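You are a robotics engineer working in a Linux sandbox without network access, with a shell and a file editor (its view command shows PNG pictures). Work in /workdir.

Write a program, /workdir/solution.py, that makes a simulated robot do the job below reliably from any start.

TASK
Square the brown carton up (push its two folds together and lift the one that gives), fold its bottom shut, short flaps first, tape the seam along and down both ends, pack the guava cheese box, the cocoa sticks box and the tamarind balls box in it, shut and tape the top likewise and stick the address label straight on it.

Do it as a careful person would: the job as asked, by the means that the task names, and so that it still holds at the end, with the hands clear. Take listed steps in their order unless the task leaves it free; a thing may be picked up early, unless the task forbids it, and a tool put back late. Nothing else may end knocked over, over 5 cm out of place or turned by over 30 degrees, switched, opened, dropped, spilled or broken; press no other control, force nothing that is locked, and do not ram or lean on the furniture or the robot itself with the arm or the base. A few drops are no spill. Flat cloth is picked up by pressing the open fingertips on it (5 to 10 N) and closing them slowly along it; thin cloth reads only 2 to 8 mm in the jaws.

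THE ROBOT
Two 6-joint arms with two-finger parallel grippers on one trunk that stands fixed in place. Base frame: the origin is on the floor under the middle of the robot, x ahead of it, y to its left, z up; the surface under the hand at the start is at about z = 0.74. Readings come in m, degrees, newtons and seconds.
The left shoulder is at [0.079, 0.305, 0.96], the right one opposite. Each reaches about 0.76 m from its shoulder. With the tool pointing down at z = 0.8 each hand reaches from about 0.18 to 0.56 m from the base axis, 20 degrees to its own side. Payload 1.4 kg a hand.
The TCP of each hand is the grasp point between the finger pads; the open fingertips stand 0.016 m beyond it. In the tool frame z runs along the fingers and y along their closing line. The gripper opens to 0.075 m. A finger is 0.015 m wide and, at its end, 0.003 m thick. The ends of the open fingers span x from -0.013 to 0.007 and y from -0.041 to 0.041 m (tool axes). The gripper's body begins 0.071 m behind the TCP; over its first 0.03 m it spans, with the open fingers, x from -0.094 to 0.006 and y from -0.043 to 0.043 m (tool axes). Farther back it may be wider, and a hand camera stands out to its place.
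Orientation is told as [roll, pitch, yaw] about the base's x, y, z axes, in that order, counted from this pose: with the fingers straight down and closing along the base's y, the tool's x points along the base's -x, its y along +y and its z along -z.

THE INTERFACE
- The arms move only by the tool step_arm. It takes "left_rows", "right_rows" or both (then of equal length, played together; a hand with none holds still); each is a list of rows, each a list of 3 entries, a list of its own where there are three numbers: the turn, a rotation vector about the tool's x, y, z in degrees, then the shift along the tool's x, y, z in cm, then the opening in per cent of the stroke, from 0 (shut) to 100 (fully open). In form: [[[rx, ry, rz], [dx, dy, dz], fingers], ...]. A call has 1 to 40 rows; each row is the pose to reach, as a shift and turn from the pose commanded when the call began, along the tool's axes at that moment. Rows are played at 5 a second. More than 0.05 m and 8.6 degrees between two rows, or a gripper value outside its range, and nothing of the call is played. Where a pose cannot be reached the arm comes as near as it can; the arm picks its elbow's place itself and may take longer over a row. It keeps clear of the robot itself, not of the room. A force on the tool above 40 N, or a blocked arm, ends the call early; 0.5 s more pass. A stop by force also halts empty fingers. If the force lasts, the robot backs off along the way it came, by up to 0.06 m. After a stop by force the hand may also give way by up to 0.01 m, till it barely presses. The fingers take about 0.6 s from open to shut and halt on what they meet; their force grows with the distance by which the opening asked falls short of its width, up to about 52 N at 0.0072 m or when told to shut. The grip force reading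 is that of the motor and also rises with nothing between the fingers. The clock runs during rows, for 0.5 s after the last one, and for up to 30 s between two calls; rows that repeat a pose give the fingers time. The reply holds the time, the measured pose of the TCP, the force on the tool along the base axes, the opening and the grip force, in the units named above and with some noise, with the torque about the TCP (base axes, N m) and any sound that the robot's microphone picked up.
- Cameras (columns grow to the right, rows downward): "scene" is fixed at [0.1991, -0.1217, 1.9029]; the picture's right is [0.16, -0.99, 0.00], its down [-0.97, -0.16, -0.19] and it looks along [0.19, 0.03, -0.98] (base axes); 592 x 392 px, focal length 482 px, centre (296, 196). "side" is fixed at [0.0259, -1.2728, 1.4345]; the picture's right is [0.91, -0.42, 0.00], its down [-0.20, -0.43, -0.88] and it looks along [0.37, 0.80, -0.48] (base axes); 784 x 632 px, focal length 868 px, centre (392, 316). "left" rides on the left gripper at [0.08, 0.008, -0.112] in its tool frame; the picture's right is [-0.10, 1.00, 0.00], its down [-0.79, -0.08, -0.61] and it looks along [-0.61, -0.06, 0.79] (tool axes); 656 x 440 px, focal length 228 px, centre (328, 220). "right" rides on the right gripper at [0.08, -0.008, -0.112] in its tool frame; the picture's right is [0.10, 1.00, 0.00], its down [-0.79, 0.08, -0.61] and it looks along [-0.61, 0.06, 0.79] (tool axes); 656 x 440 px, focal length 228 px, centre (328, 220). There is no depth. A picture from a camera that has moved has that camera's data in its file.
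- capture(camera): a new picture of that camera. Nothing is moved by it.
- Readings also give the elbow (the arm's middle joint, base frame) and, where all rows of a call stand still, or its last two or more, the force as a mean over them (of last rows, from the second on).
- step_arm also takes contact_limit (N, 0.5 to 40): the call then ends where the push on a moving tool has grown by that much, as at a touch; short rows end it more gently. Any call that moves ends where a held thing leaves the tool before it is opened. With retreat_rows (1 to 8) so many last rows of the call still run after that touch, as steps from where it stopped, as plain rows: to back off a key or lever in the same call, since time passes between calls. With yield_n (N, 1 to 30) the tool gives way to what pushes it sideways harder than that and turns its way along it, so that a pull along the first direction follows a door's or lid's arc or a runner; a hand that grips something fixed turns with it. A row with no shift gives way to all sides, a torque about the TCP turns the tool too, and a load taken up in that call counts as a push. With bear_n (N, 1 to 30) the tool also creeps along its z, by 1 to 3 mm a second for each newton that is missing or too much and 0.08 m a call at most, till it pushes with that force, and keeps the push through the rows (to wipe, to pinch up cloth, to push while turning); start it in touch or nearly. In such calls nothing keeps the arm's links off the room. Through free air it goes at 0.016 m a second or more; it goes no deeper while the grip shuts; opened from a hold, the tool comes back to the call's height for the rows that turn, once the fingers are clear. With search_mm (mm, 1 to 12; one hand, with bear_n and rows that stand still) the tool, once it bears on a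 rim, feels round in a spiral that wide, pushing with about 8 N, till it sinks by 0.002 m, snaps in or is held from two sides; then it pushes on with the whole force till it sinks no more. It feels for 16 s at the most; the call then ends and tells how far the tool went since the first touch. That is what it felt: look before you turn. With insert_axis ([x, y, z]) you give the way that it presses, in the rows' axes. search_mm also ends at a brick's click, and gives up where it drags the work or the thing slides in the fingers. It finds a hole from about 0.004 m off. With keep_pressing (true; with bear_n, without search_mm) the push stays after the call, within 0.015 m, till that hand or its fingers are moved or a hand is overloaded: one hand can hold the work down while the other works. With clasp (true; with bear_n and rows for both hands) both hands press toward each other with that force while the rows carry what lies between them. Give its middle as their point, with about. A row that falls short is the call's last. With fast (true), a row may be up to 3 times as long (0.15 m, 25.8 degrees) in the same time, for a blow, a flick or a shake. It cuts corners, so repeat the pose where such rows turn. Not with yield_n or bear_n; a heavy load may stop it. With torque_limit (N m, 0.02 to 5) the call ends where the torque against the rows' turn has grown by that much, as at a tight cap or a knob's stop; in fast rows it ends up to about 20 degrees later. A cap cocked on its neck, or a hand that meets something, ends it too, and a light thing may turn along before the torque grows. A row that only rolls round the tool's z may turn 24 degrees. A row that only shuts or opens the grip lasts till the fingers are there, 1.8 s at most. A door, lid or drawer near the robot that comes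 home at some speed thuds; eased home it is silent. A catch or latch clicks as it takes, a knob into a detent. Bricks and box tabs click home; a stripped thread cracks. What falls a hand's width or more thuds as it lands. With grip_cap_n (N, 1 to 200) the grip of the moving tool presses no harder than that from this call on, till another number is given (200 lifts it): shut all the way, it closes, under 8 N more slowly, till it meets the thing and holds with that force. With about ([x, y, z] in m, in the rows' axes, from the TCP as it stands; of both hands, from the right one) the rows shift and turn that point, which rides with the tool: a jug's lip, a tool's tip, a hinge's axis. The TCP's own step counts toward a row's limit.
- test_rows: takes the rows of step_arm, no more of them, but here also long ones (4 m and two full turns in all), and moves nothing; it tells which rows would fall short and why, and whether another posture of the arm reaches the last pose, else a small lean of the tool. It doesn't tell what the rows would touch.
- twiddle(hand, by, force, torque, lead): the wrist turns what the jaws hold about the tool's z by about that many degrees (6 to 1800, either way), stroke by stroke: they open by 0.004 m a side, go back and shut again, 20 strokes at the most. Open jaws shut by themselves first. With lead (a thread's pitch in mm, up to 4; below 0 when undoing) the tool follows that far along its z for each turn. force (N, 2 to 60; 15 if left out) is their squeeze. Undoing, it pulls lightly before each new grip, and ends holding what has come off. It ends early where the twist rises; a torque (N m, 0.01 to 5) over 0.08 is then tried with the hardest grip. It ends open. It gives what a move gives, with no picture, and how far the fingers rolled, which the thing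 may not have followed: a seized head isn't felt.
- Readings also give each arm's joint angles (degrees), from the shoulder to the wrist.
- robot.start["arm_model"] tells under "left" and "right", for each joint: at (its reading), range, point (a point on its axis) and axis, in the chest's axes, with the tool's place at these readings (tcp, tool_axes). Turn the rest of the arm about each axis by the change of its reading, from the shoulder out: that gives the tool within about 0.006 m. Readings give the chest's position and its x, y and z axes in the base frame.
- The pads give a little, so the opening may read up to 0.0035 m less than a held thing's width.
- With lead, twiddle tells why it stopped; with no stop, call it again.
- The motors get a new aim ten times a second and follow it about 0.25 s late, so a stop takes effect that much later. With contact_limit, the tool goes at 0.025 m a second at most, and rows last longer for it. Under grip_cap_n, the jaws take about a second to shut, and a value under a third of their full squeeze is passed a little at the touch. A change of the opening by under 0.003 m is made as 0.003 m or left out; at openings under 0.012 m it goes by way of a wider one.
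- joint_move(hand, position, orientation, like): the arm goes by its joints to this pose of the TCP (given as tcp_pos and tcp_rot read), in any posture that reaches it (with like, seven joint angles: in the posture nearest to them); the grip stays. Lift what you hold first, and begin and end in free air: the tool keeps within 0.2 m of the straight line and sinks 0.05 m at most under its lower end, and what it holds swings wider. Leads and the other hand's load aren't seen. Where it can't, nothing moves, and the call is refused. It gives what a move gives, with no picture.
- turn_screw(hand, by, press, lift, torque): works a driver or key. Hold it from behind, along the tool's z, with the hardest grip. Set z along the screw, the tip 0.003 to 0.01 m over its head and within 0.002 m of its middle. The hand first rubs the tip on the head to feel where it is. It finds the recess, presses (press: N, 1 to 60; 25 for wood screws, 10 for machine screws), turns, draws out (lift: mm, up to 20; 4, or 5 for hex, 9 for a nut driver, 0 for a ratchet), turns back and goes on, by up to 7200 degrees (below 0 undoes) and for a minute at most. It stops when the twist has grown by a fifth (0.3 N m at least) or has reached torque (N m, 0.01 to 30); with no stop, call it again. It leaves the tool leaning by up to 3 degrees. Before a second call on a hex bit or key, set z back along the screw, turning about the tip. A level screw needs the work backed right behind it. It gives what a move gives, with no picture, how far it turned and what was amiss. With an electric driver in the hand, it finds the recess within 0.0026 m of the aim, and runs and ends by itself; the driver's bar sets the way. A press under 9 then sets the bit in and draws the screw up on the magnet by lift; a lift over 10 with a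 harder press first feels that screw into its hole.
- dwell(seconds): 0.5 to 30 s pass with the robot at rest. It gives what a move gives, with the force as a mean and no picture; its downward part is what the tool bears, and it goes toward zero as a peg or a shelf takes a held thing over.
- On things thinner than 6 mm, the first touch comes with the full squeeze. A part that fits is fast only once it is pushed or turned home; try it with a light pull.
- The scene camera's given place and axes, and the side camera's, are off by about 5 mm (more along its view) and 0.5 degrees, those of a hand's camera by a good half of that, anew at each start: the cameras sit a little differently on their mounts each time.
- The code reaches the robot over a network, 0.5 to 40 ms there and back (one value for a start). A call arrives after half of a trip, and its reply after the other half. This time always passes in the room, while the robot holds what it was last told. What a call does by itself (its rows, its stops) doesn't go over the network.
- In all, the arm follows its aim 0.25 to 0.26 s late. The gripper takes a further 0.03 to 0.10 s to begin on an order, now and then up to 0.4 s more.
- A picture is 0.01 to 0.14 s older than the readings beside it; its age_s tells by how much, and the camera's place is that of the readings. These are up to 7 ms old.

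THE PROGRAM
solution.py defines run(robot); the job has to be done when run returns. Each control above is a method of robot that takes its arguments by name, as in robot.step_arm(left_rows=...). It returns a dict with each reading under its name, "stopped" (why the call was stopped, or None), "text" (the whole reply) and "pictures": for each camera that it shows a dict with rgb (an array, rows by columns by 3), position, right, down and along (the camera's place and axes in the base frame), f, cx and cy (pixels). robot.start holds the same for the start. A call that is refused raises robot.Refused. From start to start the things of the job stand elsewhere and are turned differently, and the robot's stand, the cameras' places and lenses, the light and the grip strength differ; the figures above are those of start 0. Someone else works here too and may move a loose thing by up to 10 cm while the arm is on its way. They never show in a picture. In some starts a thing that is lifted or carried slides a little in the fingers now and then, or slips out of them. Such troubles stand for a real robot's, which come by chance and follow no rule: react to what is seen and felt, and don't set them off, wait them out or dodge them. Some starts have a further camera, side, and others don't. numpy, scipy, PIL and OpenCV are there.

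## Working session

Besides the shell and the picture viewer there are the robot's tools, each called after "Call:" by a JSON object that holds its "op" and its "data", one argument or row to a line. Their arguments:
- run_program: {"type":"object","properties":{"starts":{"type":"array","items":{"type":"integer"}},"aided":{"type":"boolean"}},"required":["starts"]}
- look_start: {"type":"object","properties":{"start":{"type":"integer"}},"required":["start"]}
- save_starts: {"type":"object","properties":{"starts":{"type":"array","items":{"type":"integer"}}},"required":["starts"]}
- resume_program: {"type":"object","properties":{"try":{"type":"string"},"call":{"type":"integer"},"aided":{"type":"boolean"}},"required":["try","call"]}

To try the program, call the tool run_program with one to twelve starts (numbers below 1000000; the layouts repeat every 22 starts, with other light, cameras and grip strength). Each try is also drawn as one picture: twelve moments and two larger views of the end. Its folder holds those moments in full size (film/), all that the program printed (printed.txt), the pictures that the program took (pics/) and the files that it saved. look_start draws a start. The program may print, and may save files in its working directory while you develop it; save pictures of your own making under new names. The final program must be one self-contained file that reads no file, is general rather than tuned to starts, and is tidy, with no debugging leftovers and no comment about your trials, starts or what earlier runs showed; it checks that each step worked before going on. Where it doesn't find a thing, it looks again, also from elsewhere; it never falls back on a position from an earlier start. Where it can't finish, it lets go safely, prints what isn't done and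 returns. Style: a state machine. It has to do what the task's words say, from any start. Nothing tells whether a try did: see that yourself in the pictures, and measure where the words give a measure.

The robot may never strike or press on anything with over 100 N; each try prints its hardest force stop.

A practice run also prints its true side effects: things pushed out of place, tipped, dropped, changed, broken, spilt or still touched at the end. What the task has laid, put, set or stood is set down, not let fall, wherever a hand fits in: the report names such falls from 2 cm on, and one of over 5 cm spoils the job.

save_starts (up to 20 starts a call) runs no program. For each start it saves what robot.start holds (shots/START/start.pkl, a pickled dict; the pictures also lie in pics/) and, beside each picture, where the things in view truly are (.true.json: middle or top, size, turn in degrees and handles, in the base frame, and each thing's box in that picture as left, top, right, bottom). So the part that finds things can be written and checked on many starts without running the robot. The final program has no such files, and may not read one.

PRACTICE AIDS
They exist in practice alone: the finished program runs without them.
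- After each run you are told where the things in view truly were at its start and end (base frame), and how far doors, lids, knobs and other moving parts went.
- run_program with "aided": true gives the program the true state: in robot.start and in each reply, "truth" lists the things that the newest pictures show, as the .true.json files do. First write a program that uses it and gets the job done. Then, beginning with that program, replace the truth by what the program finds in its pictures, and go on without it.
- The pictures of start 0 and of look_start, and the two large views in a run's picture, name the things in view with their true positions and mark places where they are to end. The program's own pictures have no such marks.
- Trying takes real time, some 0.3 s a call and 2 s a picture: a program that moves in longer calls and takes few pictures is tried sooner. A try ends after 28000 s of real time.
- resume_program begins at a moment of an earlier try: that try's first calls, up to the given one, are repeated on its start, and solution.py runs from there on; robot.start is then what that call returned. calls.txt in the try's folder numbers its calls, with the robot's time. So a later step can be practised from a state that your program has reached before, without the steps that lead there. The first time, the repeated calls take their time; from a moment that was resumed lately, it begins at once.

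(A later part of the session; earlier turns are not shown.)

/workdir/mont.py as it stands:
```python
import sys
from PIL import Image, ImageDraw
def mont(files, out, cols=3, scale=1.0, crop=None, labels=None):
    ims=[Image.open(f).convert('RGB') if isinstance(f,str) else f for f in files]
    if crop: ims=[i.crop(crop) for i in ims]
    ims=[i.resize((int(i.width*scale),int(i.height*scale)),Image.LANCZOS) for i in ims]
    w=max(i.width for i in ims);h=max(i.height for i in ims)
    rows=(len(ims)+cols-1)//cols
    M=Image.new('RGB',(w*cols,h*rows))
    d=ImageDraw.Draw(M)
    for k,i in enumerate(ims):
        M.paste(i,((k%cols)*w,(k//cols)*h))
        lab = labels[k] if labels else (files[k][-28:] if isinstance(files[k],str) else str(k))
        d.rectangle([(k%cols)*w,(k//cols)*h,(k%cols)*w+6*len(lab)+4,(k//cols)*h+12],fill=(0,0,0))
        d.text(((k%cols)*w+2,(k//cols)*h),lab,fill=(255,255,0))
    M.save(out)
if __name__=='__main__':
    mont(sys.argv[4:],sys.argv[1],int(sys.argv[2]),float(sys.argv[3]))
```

```bash
cd /workdir; ls; cat rig.py; cat kin.py; cat vis.py; cat exp.py; cat solution.py
```

```text
__pycache__
exp.py
kin.py
mont.py
pics
rig.py
runs
shots
solution.py
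start0
tmp
vis.py
import numpy as np, pickle, time, os
from kin import *
from PIL import Image
class Pose:
    def __init__(s,p,R): s.p=np.array(p,float); s.R=np.array(R,float)
    def __matmul__(s,o):
        if isinstance(o,Pose): return Pose(s.p+s.R@o.p,s.R@o.R)
        return np.asarray(o,float)@s.R.T+s.p
    def inv(s): return Pose(-s.R.T@s.p,s.R.T)
    def moved(s,d): return Pose(s.p+np.asarray(d,float),s.R)
    def along(s,d): return Pose(s.p+s.R@np.asarray(d,float),s.R)
    def __repr__(s): return f'{s.p.round(4).tolist()} {R2rpy(s.R).round(1).tolist()}'
def angle(A,B): return np.degrees(Rot.from_matrix(A.T@B).magnitude())
def blend(a,b,t):
    return Pose(a.p+(b.p-a.p)*t,a.R@Rot.from_rotvec(Rot.from_matrix(a.R.T@b.R).as_rotvec()*t).as_matrix())
def log(*a):
    with open('log.txt','a') as f: print(*a,file=f)
HANDS=('left','right')
class Rig:
    def __init__(s,robot,resume=None):
        s.robot=robot; s.n=0; s.meas={};s.force={};s.open={};s.gf={};s.torque={};s.truth={};s.t=0
        s.read(robot.start)
        if resume:
            d=pickle.load(open(f'/workdir/runs/{resume[0]}/st/{resume[1]}.pkl','rb'))
            s.__dict__.update(d)
        else:
            s.cmd=dict(s.meas); s.grip={h:100 for h in HANDS}; s.mem={}
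        os.makedirs('st',exist_ok=True); os.makedirs('im',exist_ok=True)
    def read(s,r):
        for h in HANDS:
            if h+'_tcp_pos' in r:
                s.meas[h]=Pose(r[h+'_tcp_pos'],rpy2R(r[h+'_tcp_rot']))
                s.force[h]=np.array(r.get(h+'_mean force',r[h+'_contact_force']))
                s.open[h]=r[h+'_opening']; s.gf[h]=r[h+'_grasp_force']; s.torque[h]=r[h+'_torque']
        if 'truth' in r:
            new={t['name'].replace('brown carton ',''):t for t in r['truth']}
            if 'brown carton' not in new and 'front top flap' in new and 'front bottom flap' in new:
                c=(np.array(new['front top flap']['pivot'])+new['front bottom flap']['pivot'])/2; a=new['front top flap']['axis']
                new['brown carton']={'centre':c.round(4).tolist(),'yaw':round(float(np.degrees(np.arctan2(a[1],a[0]))),1),'tilt':None}
            for k,t in s.truth.items():
                if k not in new and 'now' not in t: new[k]=dict(t,old=True)
            s.truth=new
        s.t=r.get('time',s.t)
    def call(s,name,**kw):
        r=getattr(s.robot,name)(**kw); s.n+=1; s.read(r); s.last=r
        extra=[l for l in r['text'].split('\n') if not l.startswith(('time','left_','right_','chest','taken','stops so')) and 'joints allow' not in l]
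        if extra or r['stopped']: log('   !',s.n,[e[:150] for e in extra])
        return r
    def save(s):
        pickle.dump({k:v for k,v in s.__dict__.items() if k not in('robot','last')},open(f'st/{s.n}.pkl','wb'))
    def play(s,paths,**kw):
        n=max(len(v) for v in paths.values())
        for i in range(0,n,40):
            args={}
            for h,v in paths.items():
                c=s.cmd[h]; rows=[]
                for P,g in v[i:i+40]:
                    low=(P@hand_points(h,g*0.00075))[:,2]
                    if low.min()<TZ-0.02 or low[8:].min()<TZ: raise RuntimeError(f'table {h} {P} {low.argmin()} {low.min()}')
                    rows.append([np.degrees(Rot.from_matrix(c.R.T@P.R).as_rotvec()).tolist(),(100*c.R.T@(P.p-c.p)).tolist(),float(g)])
                args[h+'_rows']=rows
            r=s.call('step_arm',**args,**kw)
            if not r['stopped'] and 'out of reach' in r['text']: r['stopped']='reach'
            for h,v in paths.items():
                s.cmd[h],s.grip[h]=v[i:i+40][-1]
                if r['stopped']: s.cmd[h]=s.meas[h]
            s.save()
            if r['stopped']:
                if 'contact_limit' in kw or 'left the tool' in r['stopped']: return r['stopped']
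                raise RuntimeError(r['stopped'][:100])
    def go(s,left=None,right=None,gl=None,gr=None,v=0.15,w=40,hold=0,**kw):
        way={h:(x if isinstance(x,list) else [x]) for h,x in (('left',left),('right',right)) if x is not None}
        g={'left':gl,'right':gr}
        k=max([len(x) for x in way.values()] or [1])
        for h in HANDS:
            if g[h] is not None and h not in way: way[h]=[s.cmd[h]]
        for h in way: way[h]=way[h]+[way[h][-1]]*(k-len(way[h]))
        dur=[]
        for i in range(k):
            d=1e-6
            for h in way:
                a=way[h][i-1] if i else s.cmd[h]; b=way[h][i]
                d=max(d,np.linalg.norm(b.p-a.p)/v*5,angle(a.R,b.R)/w*5)
            dur.append(d)
        T=np.r_[0,np.cumsum(dur)]; n=int(np.ceil(T[-1]))
        paths={h:[] for h in way}
        for t in np.arange(1,n+1)/n*T[-1]:
            i=min(np.searchsorted(T,t)-1,k-1); f=min(1,(t-T[i])/dur[i])
            for h in way:
                a=way[h][i-1] if i else s.cmd[h]
                paths[h].append((blend(a,way[h][i],f),s.grip[h] if g[h] is None else g[h]))
        for h in paths: paths[h]+=[paths[h][-1]]*hold
        return s.play(paths,**kw)
    def jmove(s,h,P):
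        r=s.call('joint_move',hand=h,position=P.p.tolist(),orientation=R2rpy(P.R).tolist())
        s.cmd[h]=s.meas[h] if r['stopped'] else P
        s.save()
    def wait(s,t): s.call('dwell',seconds=t); s.save()
    def snap(s,cam,tag=''):
        r=s.call('capture',camera=cam); p=r['pictures'][cam]
        Image.fromarray(p['rgb']).save(f'im/{s.n:03d}_{cam}{tag}.png')
        pickle.dump(dict(p,meas=dict(s.meas),open=dict(s.open),truth=dict(s.truth)),open(f'im/{s.n:03d}_{cam}{tag}.pkl','wb'))
        s.save()
        return p
    def rep(s,tag='',hands=HANDS):
        for h in hands:
            log(f'[{s.n}] {tag} {h[0]}',s.meas[h],'err',((s.meas[h].p-s.cmd[h].p)*1000).round(1).tolist(),round(angle(s.meas[h].R,s.cmd[h].R),1),'F',s.force[h].round(1).tolist(),'o',s.open[h],s.gf[h])
    def box(s,tag=''):
        t=s.truth; c=t.get('brown carton',{})
        g=lambda n:t.get(n,{}).get('now')
        log(f'[{s.n}] t={s.t} {tag} box',c.get('centre'),c.get('yaw'),c.get('tilt'),'wall',[g(x+' wall') for x in ('left','right','back')],'bot LRFB',[g(x+' bottom flap') for x in('left','right','front','back')],'top',[g(x+' top flap') for x in('left','right','front','back')])
TZ=0.74
def tip(p,R,off=(0,0,0.016)): return Pose(np.asarray(p,float)-R@np.asarray(off,float),R)
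def boxpose(g):
    c=g.truth['brown carton']; return Pose([c['centre'][0],c['centre'][1],TZ],rz(c['yaw']))
def down(yaw): return rz(yaw)@R0
def near(a,ref,period=180): return (a-ref+period/2)%period-period/2+ref
def shift_box(g,h,name,xy,yaw):
    t=g.truth[name]; c=np.array(t['centre']); b=np.degrees(np.arctan2(*(c-base(h))[1::-1]))
    R=down(near(t['yaw'],b)); k='gl' if h=='left' else 'gr'
    g.go(**{h:[Pose(c+[0,0,0.1],R),Pose(c+[0,0,0.006],R)],k:100})
    g.go(**{k:0},hold=5,grip_cap_n=12)
    d=np.r_[xy,c[2]]
    if g.go(**{h:[Pose(c+[0,0,0.06],R),Pose(d+[0,0,0.06],down(yaw)),Pose(d+[0,0,0.006],down(yaw))]}):
        return shift_box(g,h,name,xy,yaw)
    g.go(**{k:100},hold=2,grip_cap_n=200)
    g.go(**{h:Pose(d+[0,0,0.1],down(yaw))})
def drag(g,h,xy,yaw):
    B=boxpose(g); y0=g.truth['brown carton']['yaw']; c=B@[0.07,0,0.012]
    a=near(y0,np.degrees(np.arctan2(*(c-base(h))[1::-1]))-(yaw-y0)/2,90)
    g.go(**{h:[tip(c+[0,0,0.05],down(a)),tip(c+[0,0,-0.003],down(a))]})
    g.go(**{h:tip([*xy,c[2]-0.003],down(a+yaw-y0))},v=0.05,w=15)
    g.go(**{h:g.cmd[h].moved([0,0,0.08])})

def hand_points(h,o):
    P=[(x,s*(o/2+t),0.016) for x in(0.007,-0.008) for s in(1,-1) for t in(0,0.003)]
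    P+=[(x,s*(o/2+0.025),-0.046) for x in(0.007,-0.094) for s in(1,-1)]
    P+=[(x,s*0.043,z) for x in(0.006,-0.094) for s in(1,-1) for z in(-0.068,-0.1)]
    c=0.008 if h=='left' else -0.008
    P+=[(0.088+a,c+b,-0.122+d) for a,d in((0.017,0),(-0.017,0),(0,0.017),(0,-0.017)) for b in(-0.013,0.013)]
    return np.array(P)
import numpy as np
from scipy.spatial.transform import Rotation as Rot
R0=np.diag([-1.,1.,-1.])
def rz(a): return Rot.from_euler('z',a,degrees=True).as_matrix()
def ry(a): return Rot.from_euler('y',a,degrees=True).as_matrix()
def rx(a): return Rot.from_euler('x',a,degrees=True).as_matrix()
def rpy2R(r): return Rot.from_euler('xyz',r,degrees=True).as_matrix()@R0
def R2rpy(R): return Rot.from_matrix(R@R0).as_euler('xyz',degrees=True)
def unit(v): v=np.asarray(v,float); return v/np.linalg.norm(v)
def frame(z,x=None,y=None):
    z=unit(z)
    if x is not None:
        y=unit(np.cross(z,x)); x=np.cross(y,z)
    else:
        x=unit(np.cross(y,z)); y=np.cross(z,x)
    return np.column_stack([x,y,z])
L1,L2,L3,L4,OFF=0.264,0.2522,0.074,0.1663,0.0439
BEND=13.76
LO=np.array([-148,-88,2,-88,-88,-118.]);HI=np.array([148,118,175,88,88,118.])
def base(h): return np.array([0.06,0.3 if h=='left' else -0.3,0.96])
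def ik(h,p,R):
    """yaw, shoulder, elbow, pitch, side, roll ; None if out of reach"""
    w=np.asarray(p)-R[:,2]*L4-R[:,0]*OFF-base(h)
    a=np.degrees(np.arctan2(w[1],w[0]))
    M=rz(-a)@R
    z=M[:,2]
    pitch=np.degrees(np.arctan2(z[0],z[2]))
    if pitch<-60: pitch+=360
    side=np.degrees(np.arcsin(np.clip(z[1],-1,1)))
    N=(ry(pitch)@rx(-side)).T@M
    roll=np.degrees(np.arctan2(N[1,0],N[0,0]))
    r=np.hypot(w[0],w[1])-0.02-L3*np.sin(np.radians(pitch)); hh=w[2]-L3*np.cos(np.radians(pitch))
    d=np.hypot(r,hh)
    c=(d*d-L1*L1-L2*L2)/(2*L1*L2)
    if abs(c)>1: return None
    e=np.arccos(c)
    s=np.arctan2(r,hh)-np.arctan2(L2*np.sin(e),L1+L2*np.cos(e))
    s=np.degrees(s);e=np.degrees(e)+BEND
    return np.array([a,s,e,pitch-s-e,side,roll])
def margin(h,p,R):
    q=ik(h,p,R)
    if q is None: return -99
    return min((q-LO).min(),(HI-q).min(),q[2]-BEND-10)
import numpy as np, cv2, pickle
from rig import *
from mont import mont
def proj(c,P):
    d=np.asarray(P,float)-c['position']; z=d@c['along']
    return np.stack([c['cx']+c['f']*(d@c['right'])/z-0.5,c['cy']+c['f']*(d@c['down'])/z-0.5],-1)
def ray(c,uv):
    uv=np.asarray(uv,float)
    return c['along']+((uv[...,0:1]+0.5-c['cx'])*c['right']+(uv[...,1:2]+0.5-c['cy'])*c['down'])/c['f']
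def onz(c,uv,z):
    d=ray(c,uv); return c['position']+d*((z-c['position'][2])/d[...,2:3])
def rect(c,o,ex,ey,xr,yr,res=0.0004,grid=0.02):
    xs=np.arange(xr[0],xr[1],res); ys=np.arange(yr[1],yr[0],-res)
    P=np.asarray(o)+xs[None,:,None]*np.asarray(ex)+ys[:,None,None]*np.asarray(ey)
    uv=proj(c,P).astype(np.float32)
    im=cv2.remap(c['rgb'],uv[...,0],uv[...,1],cv2.INTER_CUBIC)
    if grid:
        ov=im.copy()
        for x in np.arange(np.ceil(xr[0]/grid),xr[1]/grid)*grid:
            u=int(round((x-xr[0])/res)); cv2.line(ov,(u,0),(u,im.shape[0]),(0,255,255),1); cv2.putText(im,f'{x*100:.0f}',(u,24),0,0.45,(0,0,255),1)
        for y in np.arange(np.ceil(yr[0]/grid),yr[1]/grid)*grid:
            v=int(round((yr[1]-y)/res)); cv2.line(ov,(0,v),(im.shape[1],v),(0,255,255),1); cv2.putText(im,f'{y*100:.0f}',(0,v),0,0.45,(0,0,255),1)
        im=cv2.addWeighted(im,0.7,ov,0.3,0)
    return Image.fromarray(im)
def ld(pat):
    import glob
    return pickle.load(open(sorted(glob.glob(pat))[-1],'rb'))
from rig import *
def run(robot):
    g=Rig(robot,('012_start16',30))
    B=boxpose(g)
    def RR(t): return max((B.R@ry(t)@rz(90)@R0,B.R@ry(t)@rz(-90)@R0),key=lambda r:margin('right',B@[0.25,-0.03,0.02],r))
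    g.go(right=tip(B@[0.265,-0.03,-0.012],RR(30)),v=0.025,contact_limit=6); g.rep('touch',['right'])
    dz=(g.meas['right']@[0,0,0.016])[2]-TZ
    g.go(right=tip(B@[0.265,-0.03,dz+0.005],RR(30)),v=0.025); g.rep('up',['right'])
    def arc(a,r=0.125): return tip(B@[0.108+r*np.cos(np.radians(a)),-0.03,dz+0.001+r*np.sin(np.radians(a))],RR(32))
    for top in (20,45,70,90,105,120):
        g.go(right=[arc(a) for a in np.linspace(2,top,8)],v=0.05); g.snap('side'); g.box(f'at {top}'); g.rep('',['right'])
        g.go(right=[arc(a) for a in np.linspace(top,2,8)],v=0.05); g.box(f'back')
    g.wait(10);g.snap('side');g.box()
import sys
sys.path.insert(0,'/workdir')
def run(robot):
    import exp, traceback
    try:
        exp.run(robot)
    except Exception:
        exp.log(''.join(traceback.format_exc(limit=3).splitlines(True)[3:]))
```

View /workdir/start0/pics/000_side.png

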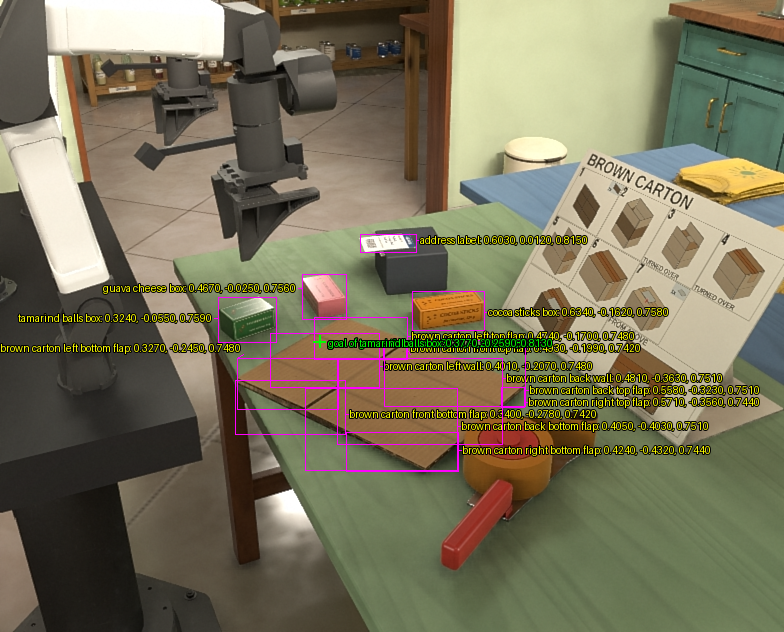

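```bash
cd /workdir; ls runs runs/013_start16 runs/013_start16/im runs/012_start16/im; cat runs/012_start16/log.txt | cut -c1-220 | head -60; cat runs/012_start16/calls.txt | head -40 | cut -c1-150
```

```text
runs:
003_start0
004_start11
005_start9
006_start17
007_start9
008_start9
009_start16
010_start16
011_start16
012_start16
013_start16

runs/012_start16/im:
029_side.pkl
029_side.png

runs/013_start16:
calls.txt
film
film.png
im
log.txt
pics
printed.txt
solution.py
st

runs/013_start16/im:
034_side.pkl
034_side.png
037_side.pkl
037_side.png
040_side.pkl
040_side.png
043_side.pkl
043_side.png
046_side.pkl
046_side.png
049_side.pkl
049_side.png
052_side.pkl
052_side.png
[26] t=31.1 deeper box [0.4905, -0.1945, 0.746] 177.1 None wall [2.0, 2.0, 178.0] bot LRFB [0.0, -0.0, -1.7, -5.9] top [-0.2, 0.7, 0.7, -0.3]
[ 0.07421963 -0.07245581  0.00168676]
[29] t=34.8 moved box [0.532, -0.2355, 0.742] 174.2 None wall [3.5, 3.5, 176.5] bot LRFB [0.0, -0.0, -0.4, -3.3] top [-0.4, 0.9, 0.8, -0.5]
[29]  l [0.465, -0.1356, 0.7798] [-56.4, -0.6, 7.6] err [2.1, -2.8, 8.9] 1.6 F [-4.7, 4.7, 6.2] o 0.0749 0.2
[29]  r [0.3975, -0.2207, 0.8426] [-0.4, 0.0, -0.2] err [-0.1, -1.2, -1.4] 0.4 F [-2.3, 0.6, -1.9] o 0.0749 0.1
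[ 0.07806499 -0.09993839 -0.00028661]
   ! 32 ['stopped in row 3 (right hand): the force on the tool passed its limit at 75 N (the readings are from after the stop); the commanded pose is now the me']
    ~~~~~~~^^^^^^^
  File "/workdir/exp.py", line 17, in run
    g.go(right=[arc(a) for a in np.linspace(2,top,8)],v=0.05); g.snap('side'); g.box(f'at {top}'); g.rep('',['right'])
    ~~~~^^^^^^^^^^^^^^^^^^^^^^^^^^^^^^^^^^^^^^^^^^^^^^^^^^^^^
  File "/workdir/rig.py", line 93, in go
    return s.play(paths,**kw)
           ~~~~~~^^^^^^^^^^^^
RuntimeError: stopped in row 3 (right hand): the force on the tool passed its limit at 75 N (the readings are from

1 3.6 s step_arm
2 4.7 s step_arm
3 5.7 s step_arm
4 6.4 s step_arm
5 7.1 s step_arm
6 7.2 s capture
7 7.3 s capture
8 8.4 s step_arm
9 9.3 s step_arm
10 9.3 s capture
11 10.4 s step_arm
12 10.5 s capture
13 11.6 s step_arm
14 11.6 s capture
15 12.9 s step_arm
16 12.9 s capture
17 14.4 s step_arm
18 14.4 s capture
19 15.9 s step_arm
20 16.0 s capture
21 16.1 s capture
22 19.9 s step_arm
23 20.0 s capture
24 25.7 s dwell
25 29.4 s step_arm
26 31.1 s step_arm
27 33.3 s step_arm
28 34.8 s step_arm
29 34.9 s capture
30 38.1 s step_arm
31 39.8 s step_arm
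32 40.8 s step_arm
```

```bash
cd /workdir; cat mont.py; python3 mont.py tmp/a.png 4 0.5 shots/{0,1,2,3,4,5,6,7,8,9,10,11}/pics/*side.png
```

```text
import sys
from PIL import Image, ImageDraw
def mont(files, out, cols=3, scale=1.0, crop=None, labels=None):
    ims=[Image.open(f).convert('RGB') if isinstance(f,str) else f for f in files]
    if crop: ims=[i.crop(crop) for i in ims]
    ims=[i.resize((int(i.width*scale),int(i.height*scale)),Image.LANCZOS) for i in ims]
    w=max(i.width for i in ims);h=max(i.height for i in ims)
    rows=(len(ims)+cols-1)//cols
    M=Image.new('RGB',(w*cols,h*rows))
    d=ImageDraw.Draw(M)
    for k,i in enumerate(ims):
        M.paste(i,((k%cols)*w,(k//cols)*h))
        lab = labels[k] if labels else (files[k][-28:] if isinstance(files[k],str) else str(k))
        d.rectangle([(k%cols)*w,(k//cols)*h,(k%cols)*w+6*len(lab)+4,(k//cols)*h+12],fill=(0,0,0))
        d.text(((k%cols)*w+2,(k//cols)*h),lab,fill=(255,255,0))
    M.save(out)
if __name__=='__main__':
    mont(sys.argv[4:],sys.argv[1],int(sys.argv[2]),float(sys.argv[3]))
```

View /workdir/tmp/a.png

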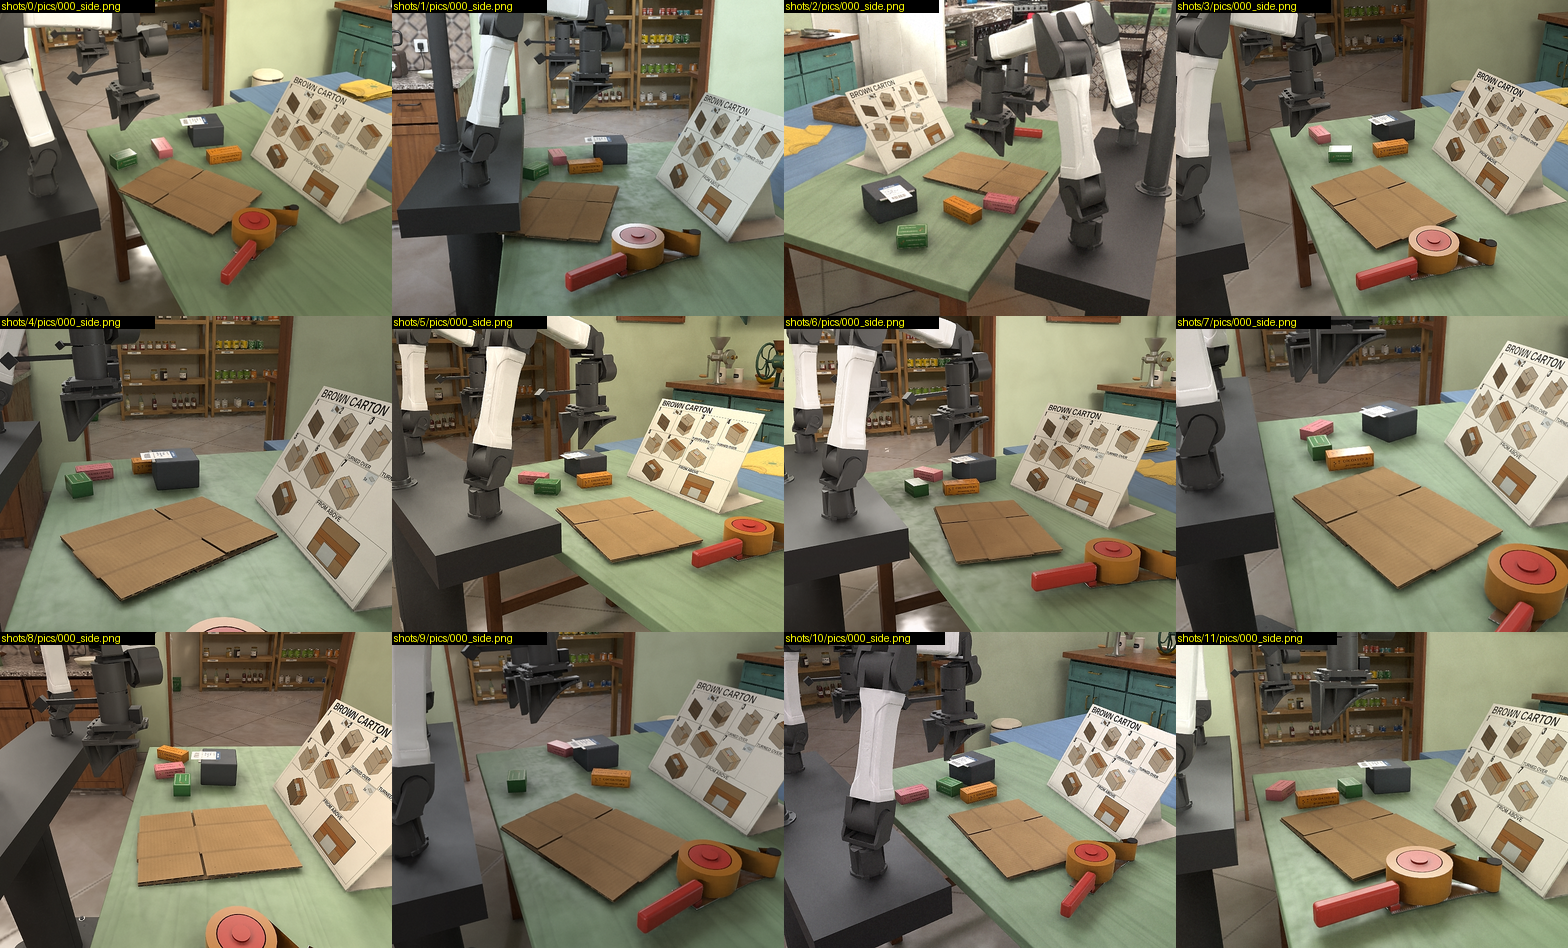

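```bash
cd /workdir; cat > layout.py <<'E'
import json,glob,numpy as np,cv2
from kin import *
from PIL import Image
from mont import mont
def truth(n):
    T={}
    for f in glob.glob(f'shots/{n}/pics/*.true.json'):
        d=json.load(open(f))
        for t in (d if isinstance(d,list) else d['things']): T[t['name'].replace('brown carton ','')]=t
    return T
if __name__=='__main__':
    T=truth(0)
    for k,t in T.items(): print(k,{a:b for a,b in t.items() if a!='name'})
E
python3 layout.py | cut -c1-330
```

```text
brown carton {'centre': [0.417, -0.239, 0.742], 'size': [0.21, 0.101, 0.004], 'yaw': -63.0, 'tilt': 0, 'foot_top_z': [0.74, 0.743], 'box': [0, 202, 43, 229]}
guava cheese box {'centre': [0.467, -0.025, 0.756], 'size': [0.095, 0.048, 0.032], 'yaw': -93.0, 'tilt': 0, 'foot_top_z': [0.74, 0.772], 'box': [66, 233, 148, 267]}
inside {'top': [0.377, -0.259, 0.813], 'size': [0.198, 0.128], 'yaw': -63.0}
cocoa sticks box {'centre': [0.634, -0.162, 0.758], 'size': [0.11, 0.044, 0.036], 'yaw': -8.0, 'tilt': 0, 'foot_top_z': [0.74, 0.776], 'box': [67, 289, 122, 332]}
tamarind balls box {'centre': [0.324, -0.055, 0.759], 'size': [0.075, 0.05, 0.038], 'yaw': 12.0, 'tilt': 0, 'foot_top_z': [0.74, 0.778], 'box': [0, 145, 71, 212]}
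address label {'centre': [0.603, 0.012, 0.815], 'size': [0.06, 0.09, 0.0], 'yaw': -104.0, 'tilt': 0, 'foot_top_z': [0.814, 0.816], 'box': [126, 307, 174, 336]}
left bottom flap {'centre': [0.327, -0.245, 0.748], 'handles': [[0.314, -0.278, 0.749]], 'moves': 'turns', 'axis': [0.46, -0.89, 0.03], 'pivot': [0.359, -0.229, 0.748], 'now': 0.0, 'shut_open': [90.0, 0.0]}
front bottom flap {'centre': [0.34, -0.278, 0.742], 'handles': [[0.3, -0.261, 0.742]], 'moves': 'turns', 'axis': [-0.46, 0.89, 0.0], 'pivot': [0.372, -0.262, 0.742], 'now': 0.0, 'shut_open': [90.0, 0.0]}
left wall {'centre': [0.401, -0.207, 0.748], 'moves': 'turns', 'axis': [-0.89, -0.46, 0.0], 'pivot': [0.433, -0.27, 0.749], 'now': 2.0, 'shut_open': [90.0, 0.0], 'box': [0, 205, 38, 262]}
back bottom flap {'centre': [0.405, -0.403, 0.751], 'handles': [[0.396, -0.445, 0.751]], 'moves': 'turns', 'axis': [0.46, -0.89, 0.0], 'pivot': [0.436, -0.386, 0.751], 'now': 0.0, 'shut_open': [90.0, 0.0]}
right bottom flap {'centre': [0.424, -0.432, 0.744], 'handles': [[0.39, -0.425, 0.743]], 'moves': 'turns', 'axis': [-0.46, 0.89, -0.03], 'pivot': [0.456, -0.416, 0.744], 'now': -0.0, 'shut_open': [90.0, 0.0]}
back wall {'centre': [0.481, -0.363, 0.751], 'moves': 'turns', 'axis': [-0.89, -0.46, 0.0], 'pivot': [0.53, -0.456, 0.749], 'now': 178.0, 'shut_open': [90.0, 0.0]}
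left top flap {'centre': [0.474, -0.17, 0.748], 'handles': [[0.498, -0.157, 0.748]], 'moves': 'turns', 'axis': [-0.46, 0.89, -0.03], 'pivot': [0.442, -0.186, 0.748], 'now': 0.0, 'shut_open': [90.0, 0.0], 'box': [2, 228, 75, 283]}
front top flap {'centre': [0.493, -0.199, 0.742], 'handles': [[0.518, -0.186, 0.742]], 'moves': 'turns', 'axis': [0.46, -0.89, 0.0], 'pivot': [0.462, -0.215, 0.742], 'now': 0.0, 'shut_open': [90.0, 0.0], 'box': [41, 227, 77, 286]}
back top flap {'centre': [0.558, -0.323, 0.751], 'handles': [[0.582, -0.311, 0.751]], 'moves': 'turns', 'axis': [-0.46, 0.89, 0.0], 'pivot': [0.526, -0.34, 0.751], 'now': 0.0, 'shut_open': [90.0, 0.0], 'box': [0, 263, 48, 318]}
right top flap {'centre': [0.571, -0.356, 0.744], 'handles': [[0.595, -0.343, 0.744]], 'moves': 'turns', 'axis': [0.46, -0.89, 0.03], 'pivot': [0.539, -0.372, 0.744], 'now': -0.0, 'shut_open': [90.0, 0.0]}
```

```bash
cd /workdir; cat > map.py <<'E'
from layout import *
ims=[]
S=260
def uv(p): return (int((0.55-p[1])*S),int((1.0-p[0])*S))
def rectp(c,s,yaw,x=None):
    R=rz(yaw)[:2,:2]; x=x or (-s[0]/2,s[0]/2)
    return np.array([uv(np.array(c[:2])+R@[a,b]) for a,b in((x[0],-s[1]/2),(x[1],-s[1]/2),(x[1],s[1]/2),(x[0],s[1]/2))])
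for n in range(22):
    T=truth(n); im=np.full((int(S*1.0),int(S*1.35),3),255,np.uint8)
    for y in(.3,-.3): cv2.circle(im,uv((0.06,y)),int(.5*S),(200,200,200),1); cv2.circle(im,uv((0.06,y)),4,(0,0,0),-1)
    cv2.line(im,uv((.15,.42)),uv((.15,-.42)),(0,0,0),1)
    for x in (.3,.4,.5,.6): cv2.line(im,uv((x,.55)),uv((x,.5)),(0,0,0),1)
    cv2.line(im,uv((0,0)),uv((1,0)),(230,230,230),1)
    for k,t in T.items():
        if 'size' not in t or 'centre' not in t: continue
        col={'guava':(255,100,160),'cocoa':(255,140,0),'tamar':(0,160,0),'addre':(0,0,255),'red t':(255,0,0)}.get(k[:5],(80,80,80))
        if k=='brown carton': continue
        cv2.polylines(im,[rectp(t['centre'],t['size'],t['yaw'])],True,col,1)
    c=(np.array(T['front top flap']['pivot'])+T['front bottom flap']['pivot'])/2; a=T['front top flap']['axis']; yaw=np.degrees(np.arctan2(a[1],a[0]))
    P=rectp(c,[0,.241],yaw,(-.105,.245)); cv2.polylines(im,[P],True,(150,90,30),1); cv2.line(im,tuple(P[1]),tuple(P[2]),(150,90,30),3)
    cv2.putText(im,'T',uv(c[:2]+rz(yaw)[:2,:2]@[0.07,0.09]),0,0.4,(0,0,0),1)
    ims.append(Image.fromarray(im))
    print(n,[k for k in T if 'flap' not in k and 'wall' not in k and 'box' not in k])
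mont(ims,'tmp/a.png',5,1)
E
python3 map.py | head -8
```

```text
0 ['brown carton', 'inside', 'address label']
1 ['brown carton', 'inside', 'address label']
2 ['brown carton', 'inside', 'address label', 'label feeder']
3 ['brown carton', 'inside', 'address label']
4 ['inside', 'address label']
5 ['brown carton', 'inside', 'address label']
6 ['brown carton', 'inside', 'address label']
7 ['brown carton', 'inside', 'address label', 'label feeder']
```

View /workdir/tmp/a.png

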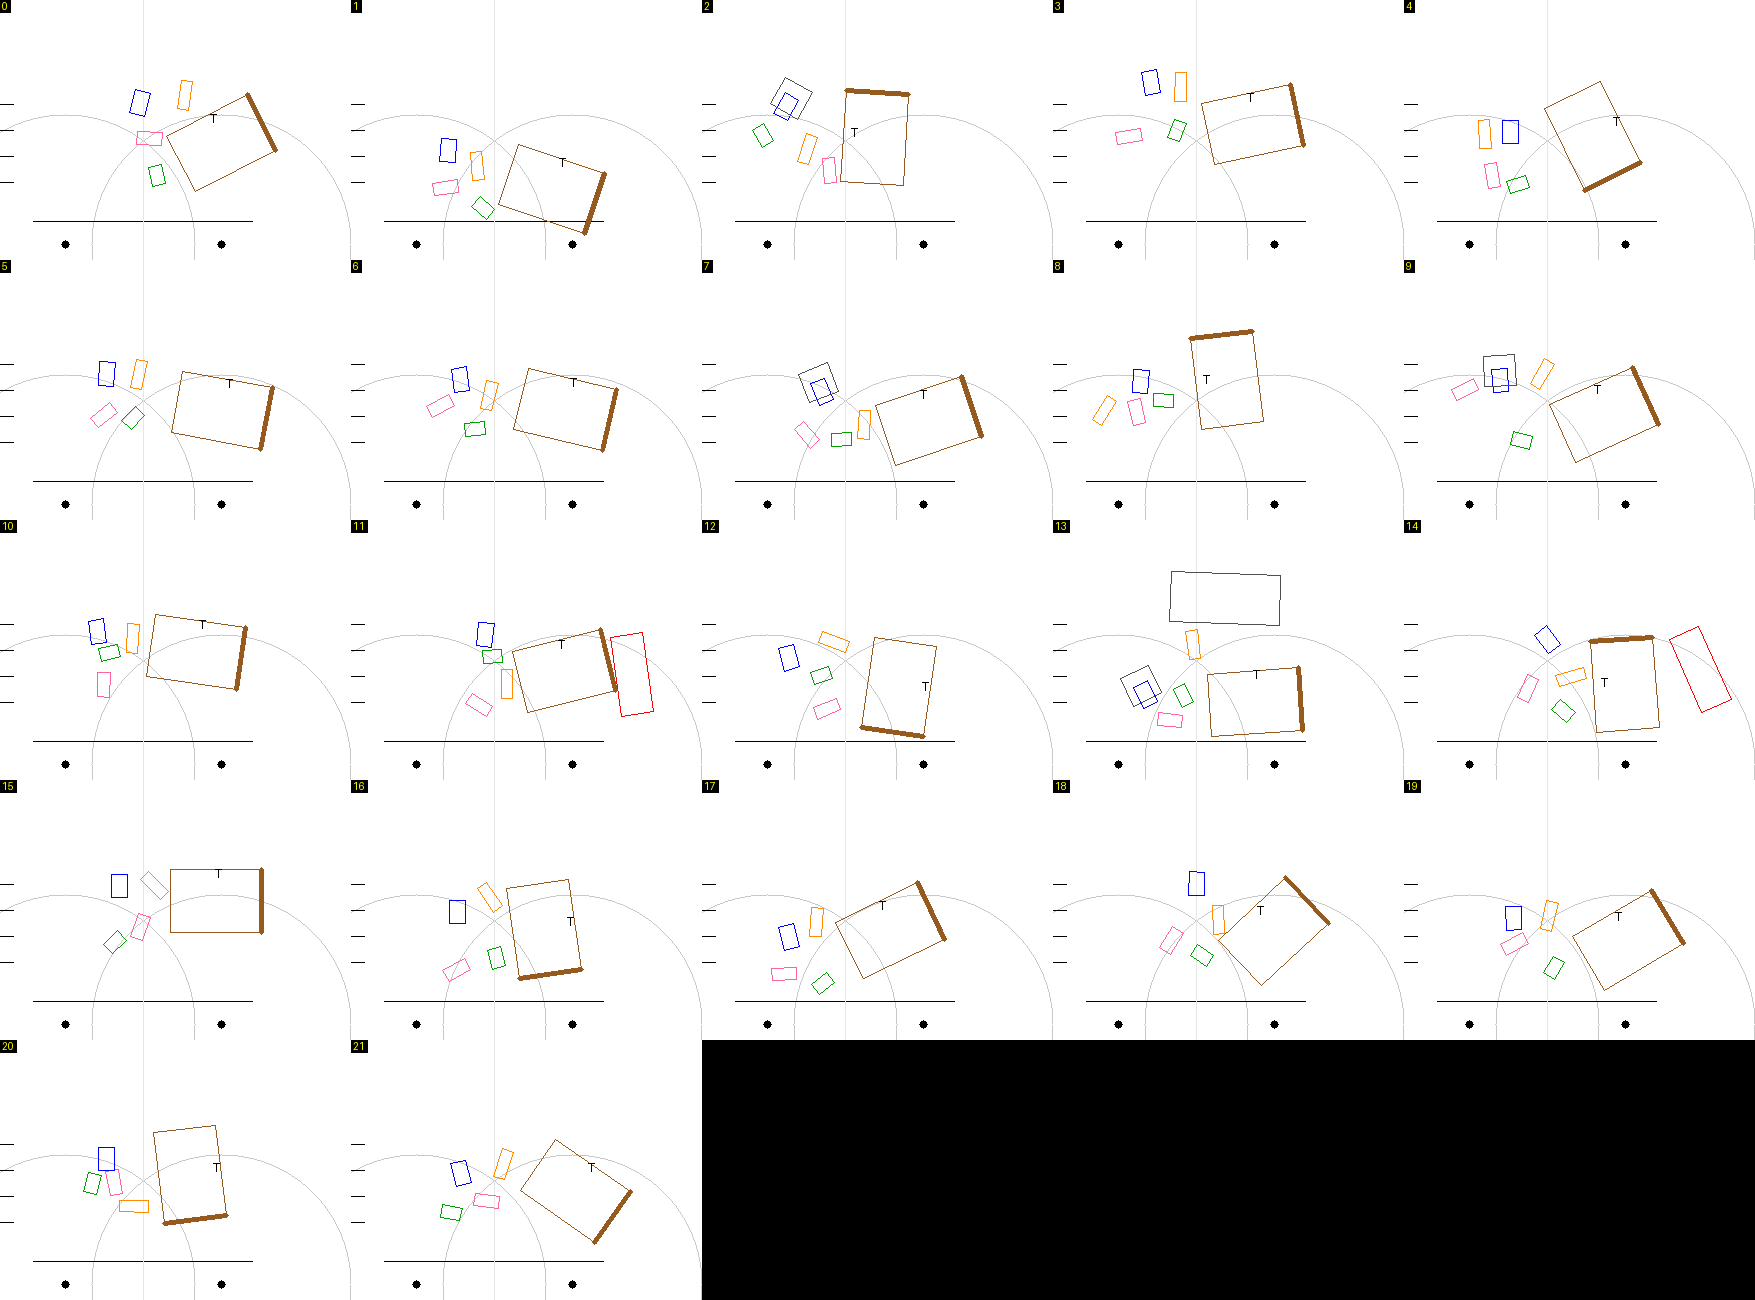

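```bash
cd /workdir; python3 -c "
from mont import mont
mont(['runs/012_start16/im/029_side.png','runs/013_start16/im/034_side.png'],'tmp/a.png',2,1)"; cat runs/011_start16/log.txt | cut -c1-200 | head; cat runs/010_start16/log.txt | cut -c1-200 | grep box
```

```text
[26] t=31.1 deeper box [0.4915, -0.1925, 0.7455] 178.3 None wall [2.0, 2.0, 178.0] bot LRFB [-0.0, -0.0, -1.0, -6.5] top [-0.2, 0.7, 0.7, -0.3]
[ 0.07565416 -0.07327131  0.00151318]
[29] t=34.9 moved box [0.5325, -0.2355, 0.742] 174.3 None wall [3.5, 3.5, 176.5] bot LRFB [-0.0, -0.0, -0.4, -3.3] top [-0.3, 0.8, 0.8, -0.4]
[29]  l [0.4642, -0.1359, 0.7799] [-56.4, -0.6, 7.5] err [1.3, -3.1, 9.0] 1.6 F [-4.4, 4.8, 7.4] o 0.0749 0.1
[29]  r [0.3983, -0.2211, 0.843] [-0.4, 0.0, -0.1] err [0.7, -1.6, -1.0] 0.4 F [-1.1, 1.1, -2.1] o 0.0749 0.0
[ 0.07914144 -0.09964911 -0.00018661]
   ! 30 ['stopped in row 14 (right hand): the force on the tool passed its limit at 102 N (the readings are from after the stop); the commanded pose is now the ']
   ! 31 ['stopped in row 3 (right hand): the force on the tool passed its limit at 47 N (the readings are from after the stop); the commanded pose is now the me']
[32] t=39.9 at 20 box [0.532, -0.2365, 0.742] 174.9 None wall [3.7, 3.7, 176.3] bot LRFB [-0.0, -0.0, -0.4, -3.1] top [-0.3, 0.8, 0.8, -0.4]
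[32]  r [0.2616, -0.1799, 0.7783] [-29.4, 0.4, 84.1] err [0.0, 0.0, 0.0] 0.0 F [-2.5, 1.5, 4.6] o 0.0749 0.0
[2] t=4.7  box [0.497, -0.1835, 0.742] -172.0 None wall [2.0, 2.0, 178.0] bot LRFB [0.0, -0.0, 0.0, 0.0] top [0.0, -0.0, 0.0, 0.0]
[3] t=5.7  box [0.497, -0.1835, 0.742] -172.0 None wall [2.0, 2.0, 178.0] bot LRFB [0.0, -0.0, 0.0, 0.0] top [0.0, -0.0, 0.0, 0.0]
[4] t=6.4  box [0.497, -0.1835, 0.742] -172.0 None wall [2.0, 2.0, 178.0] bot LRFB [0.0, -0.0, 0.0, 0.0] top [0.0, -0.0, 0.0, 0.0]
[5] t=7.1  box [0.497, -0.1835, 0.742] -172.0 None wall [2.0, 2.0, 178.0] bot LRFB [0.0, -0.0, 0.0, 0.0] top [0.0, -0.0, 0.0, 0.0]
[8] t=8.4  box [0.497, -0.1835, 0.742] -172.0 None wall [2.0, 2.0, 178.0] bot LRFB [0.0, -0.0, 0.0, 0.0] top [0.0, -0.0, 0.0, 0.0]
[9] t=9.3  box [0.497, -0.1835, 0.742] -172.0 None wall [2.0, 2.0, 178.0] bot LRFB [0.0, -0.0, 0.0, 0.0] top [0.0, -0.0, 0.0, 0.0]
[11] t=10.4  box [0.498, -0.187, 0.742] -172.0 None wall [2.0, 2.0, 178.0] bot LRFB [0.0, -0.0, 0.0, 0.0] top [0.0, -0.0, 0.0, 0.0]
[13] t=11.6  box [0.5005, -0.1955, 0.742] -173.1 None wall [2.0, 2.0, 178.0] bot LRFB [0.0, -0.0, 0.0, 0.0] top [0.0, -0.0, 0.0, 0.2]
[15] t=12.9  box [0.504, -0.2025, 0.742] -174.9 None wall [2.0, 2.0, 178.0] bot LRFB [0.0, -0.0, -0.7, -1.9] top [0.0, 0.0, 0.1, 0.4]
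[17] t=14.4  box [0.507, -0.2105, 0.742] -175.4 None wall [2.0, 2.0, 178.0] bot LRFB [0.0, -0.0, -0.7, -4.4] top [0.0, 0.2, 0.3, 0.3]
[19] t=15.9  box [0.508, -0.2155, 0.7425] -175.4 None wall [2.0, 2.0, 178.0] bot LRFB [0.0, -0.0, -1.2, -11.3] top [-0.0, 0.4, 0.5, 0.1]
[22] t=19.9  box [0.4955, -0.1575, 0.7425] -175.4 None wall [4.3, 4.3, 175.7] bot LRFB [0.0, -0.0, -1.5, -2.5] top [-0.1, 0.5, 0.6, 0.0]
[24] t=25.7  box [0.4955, -0.1575, 0.7425] -175.4 None wall [4.2, 4.2, 175.8] bot LRFB [0.0, -0.0, -1.5, -2.5] top [-0.1, 0.5, 0.6, 0.0]
```

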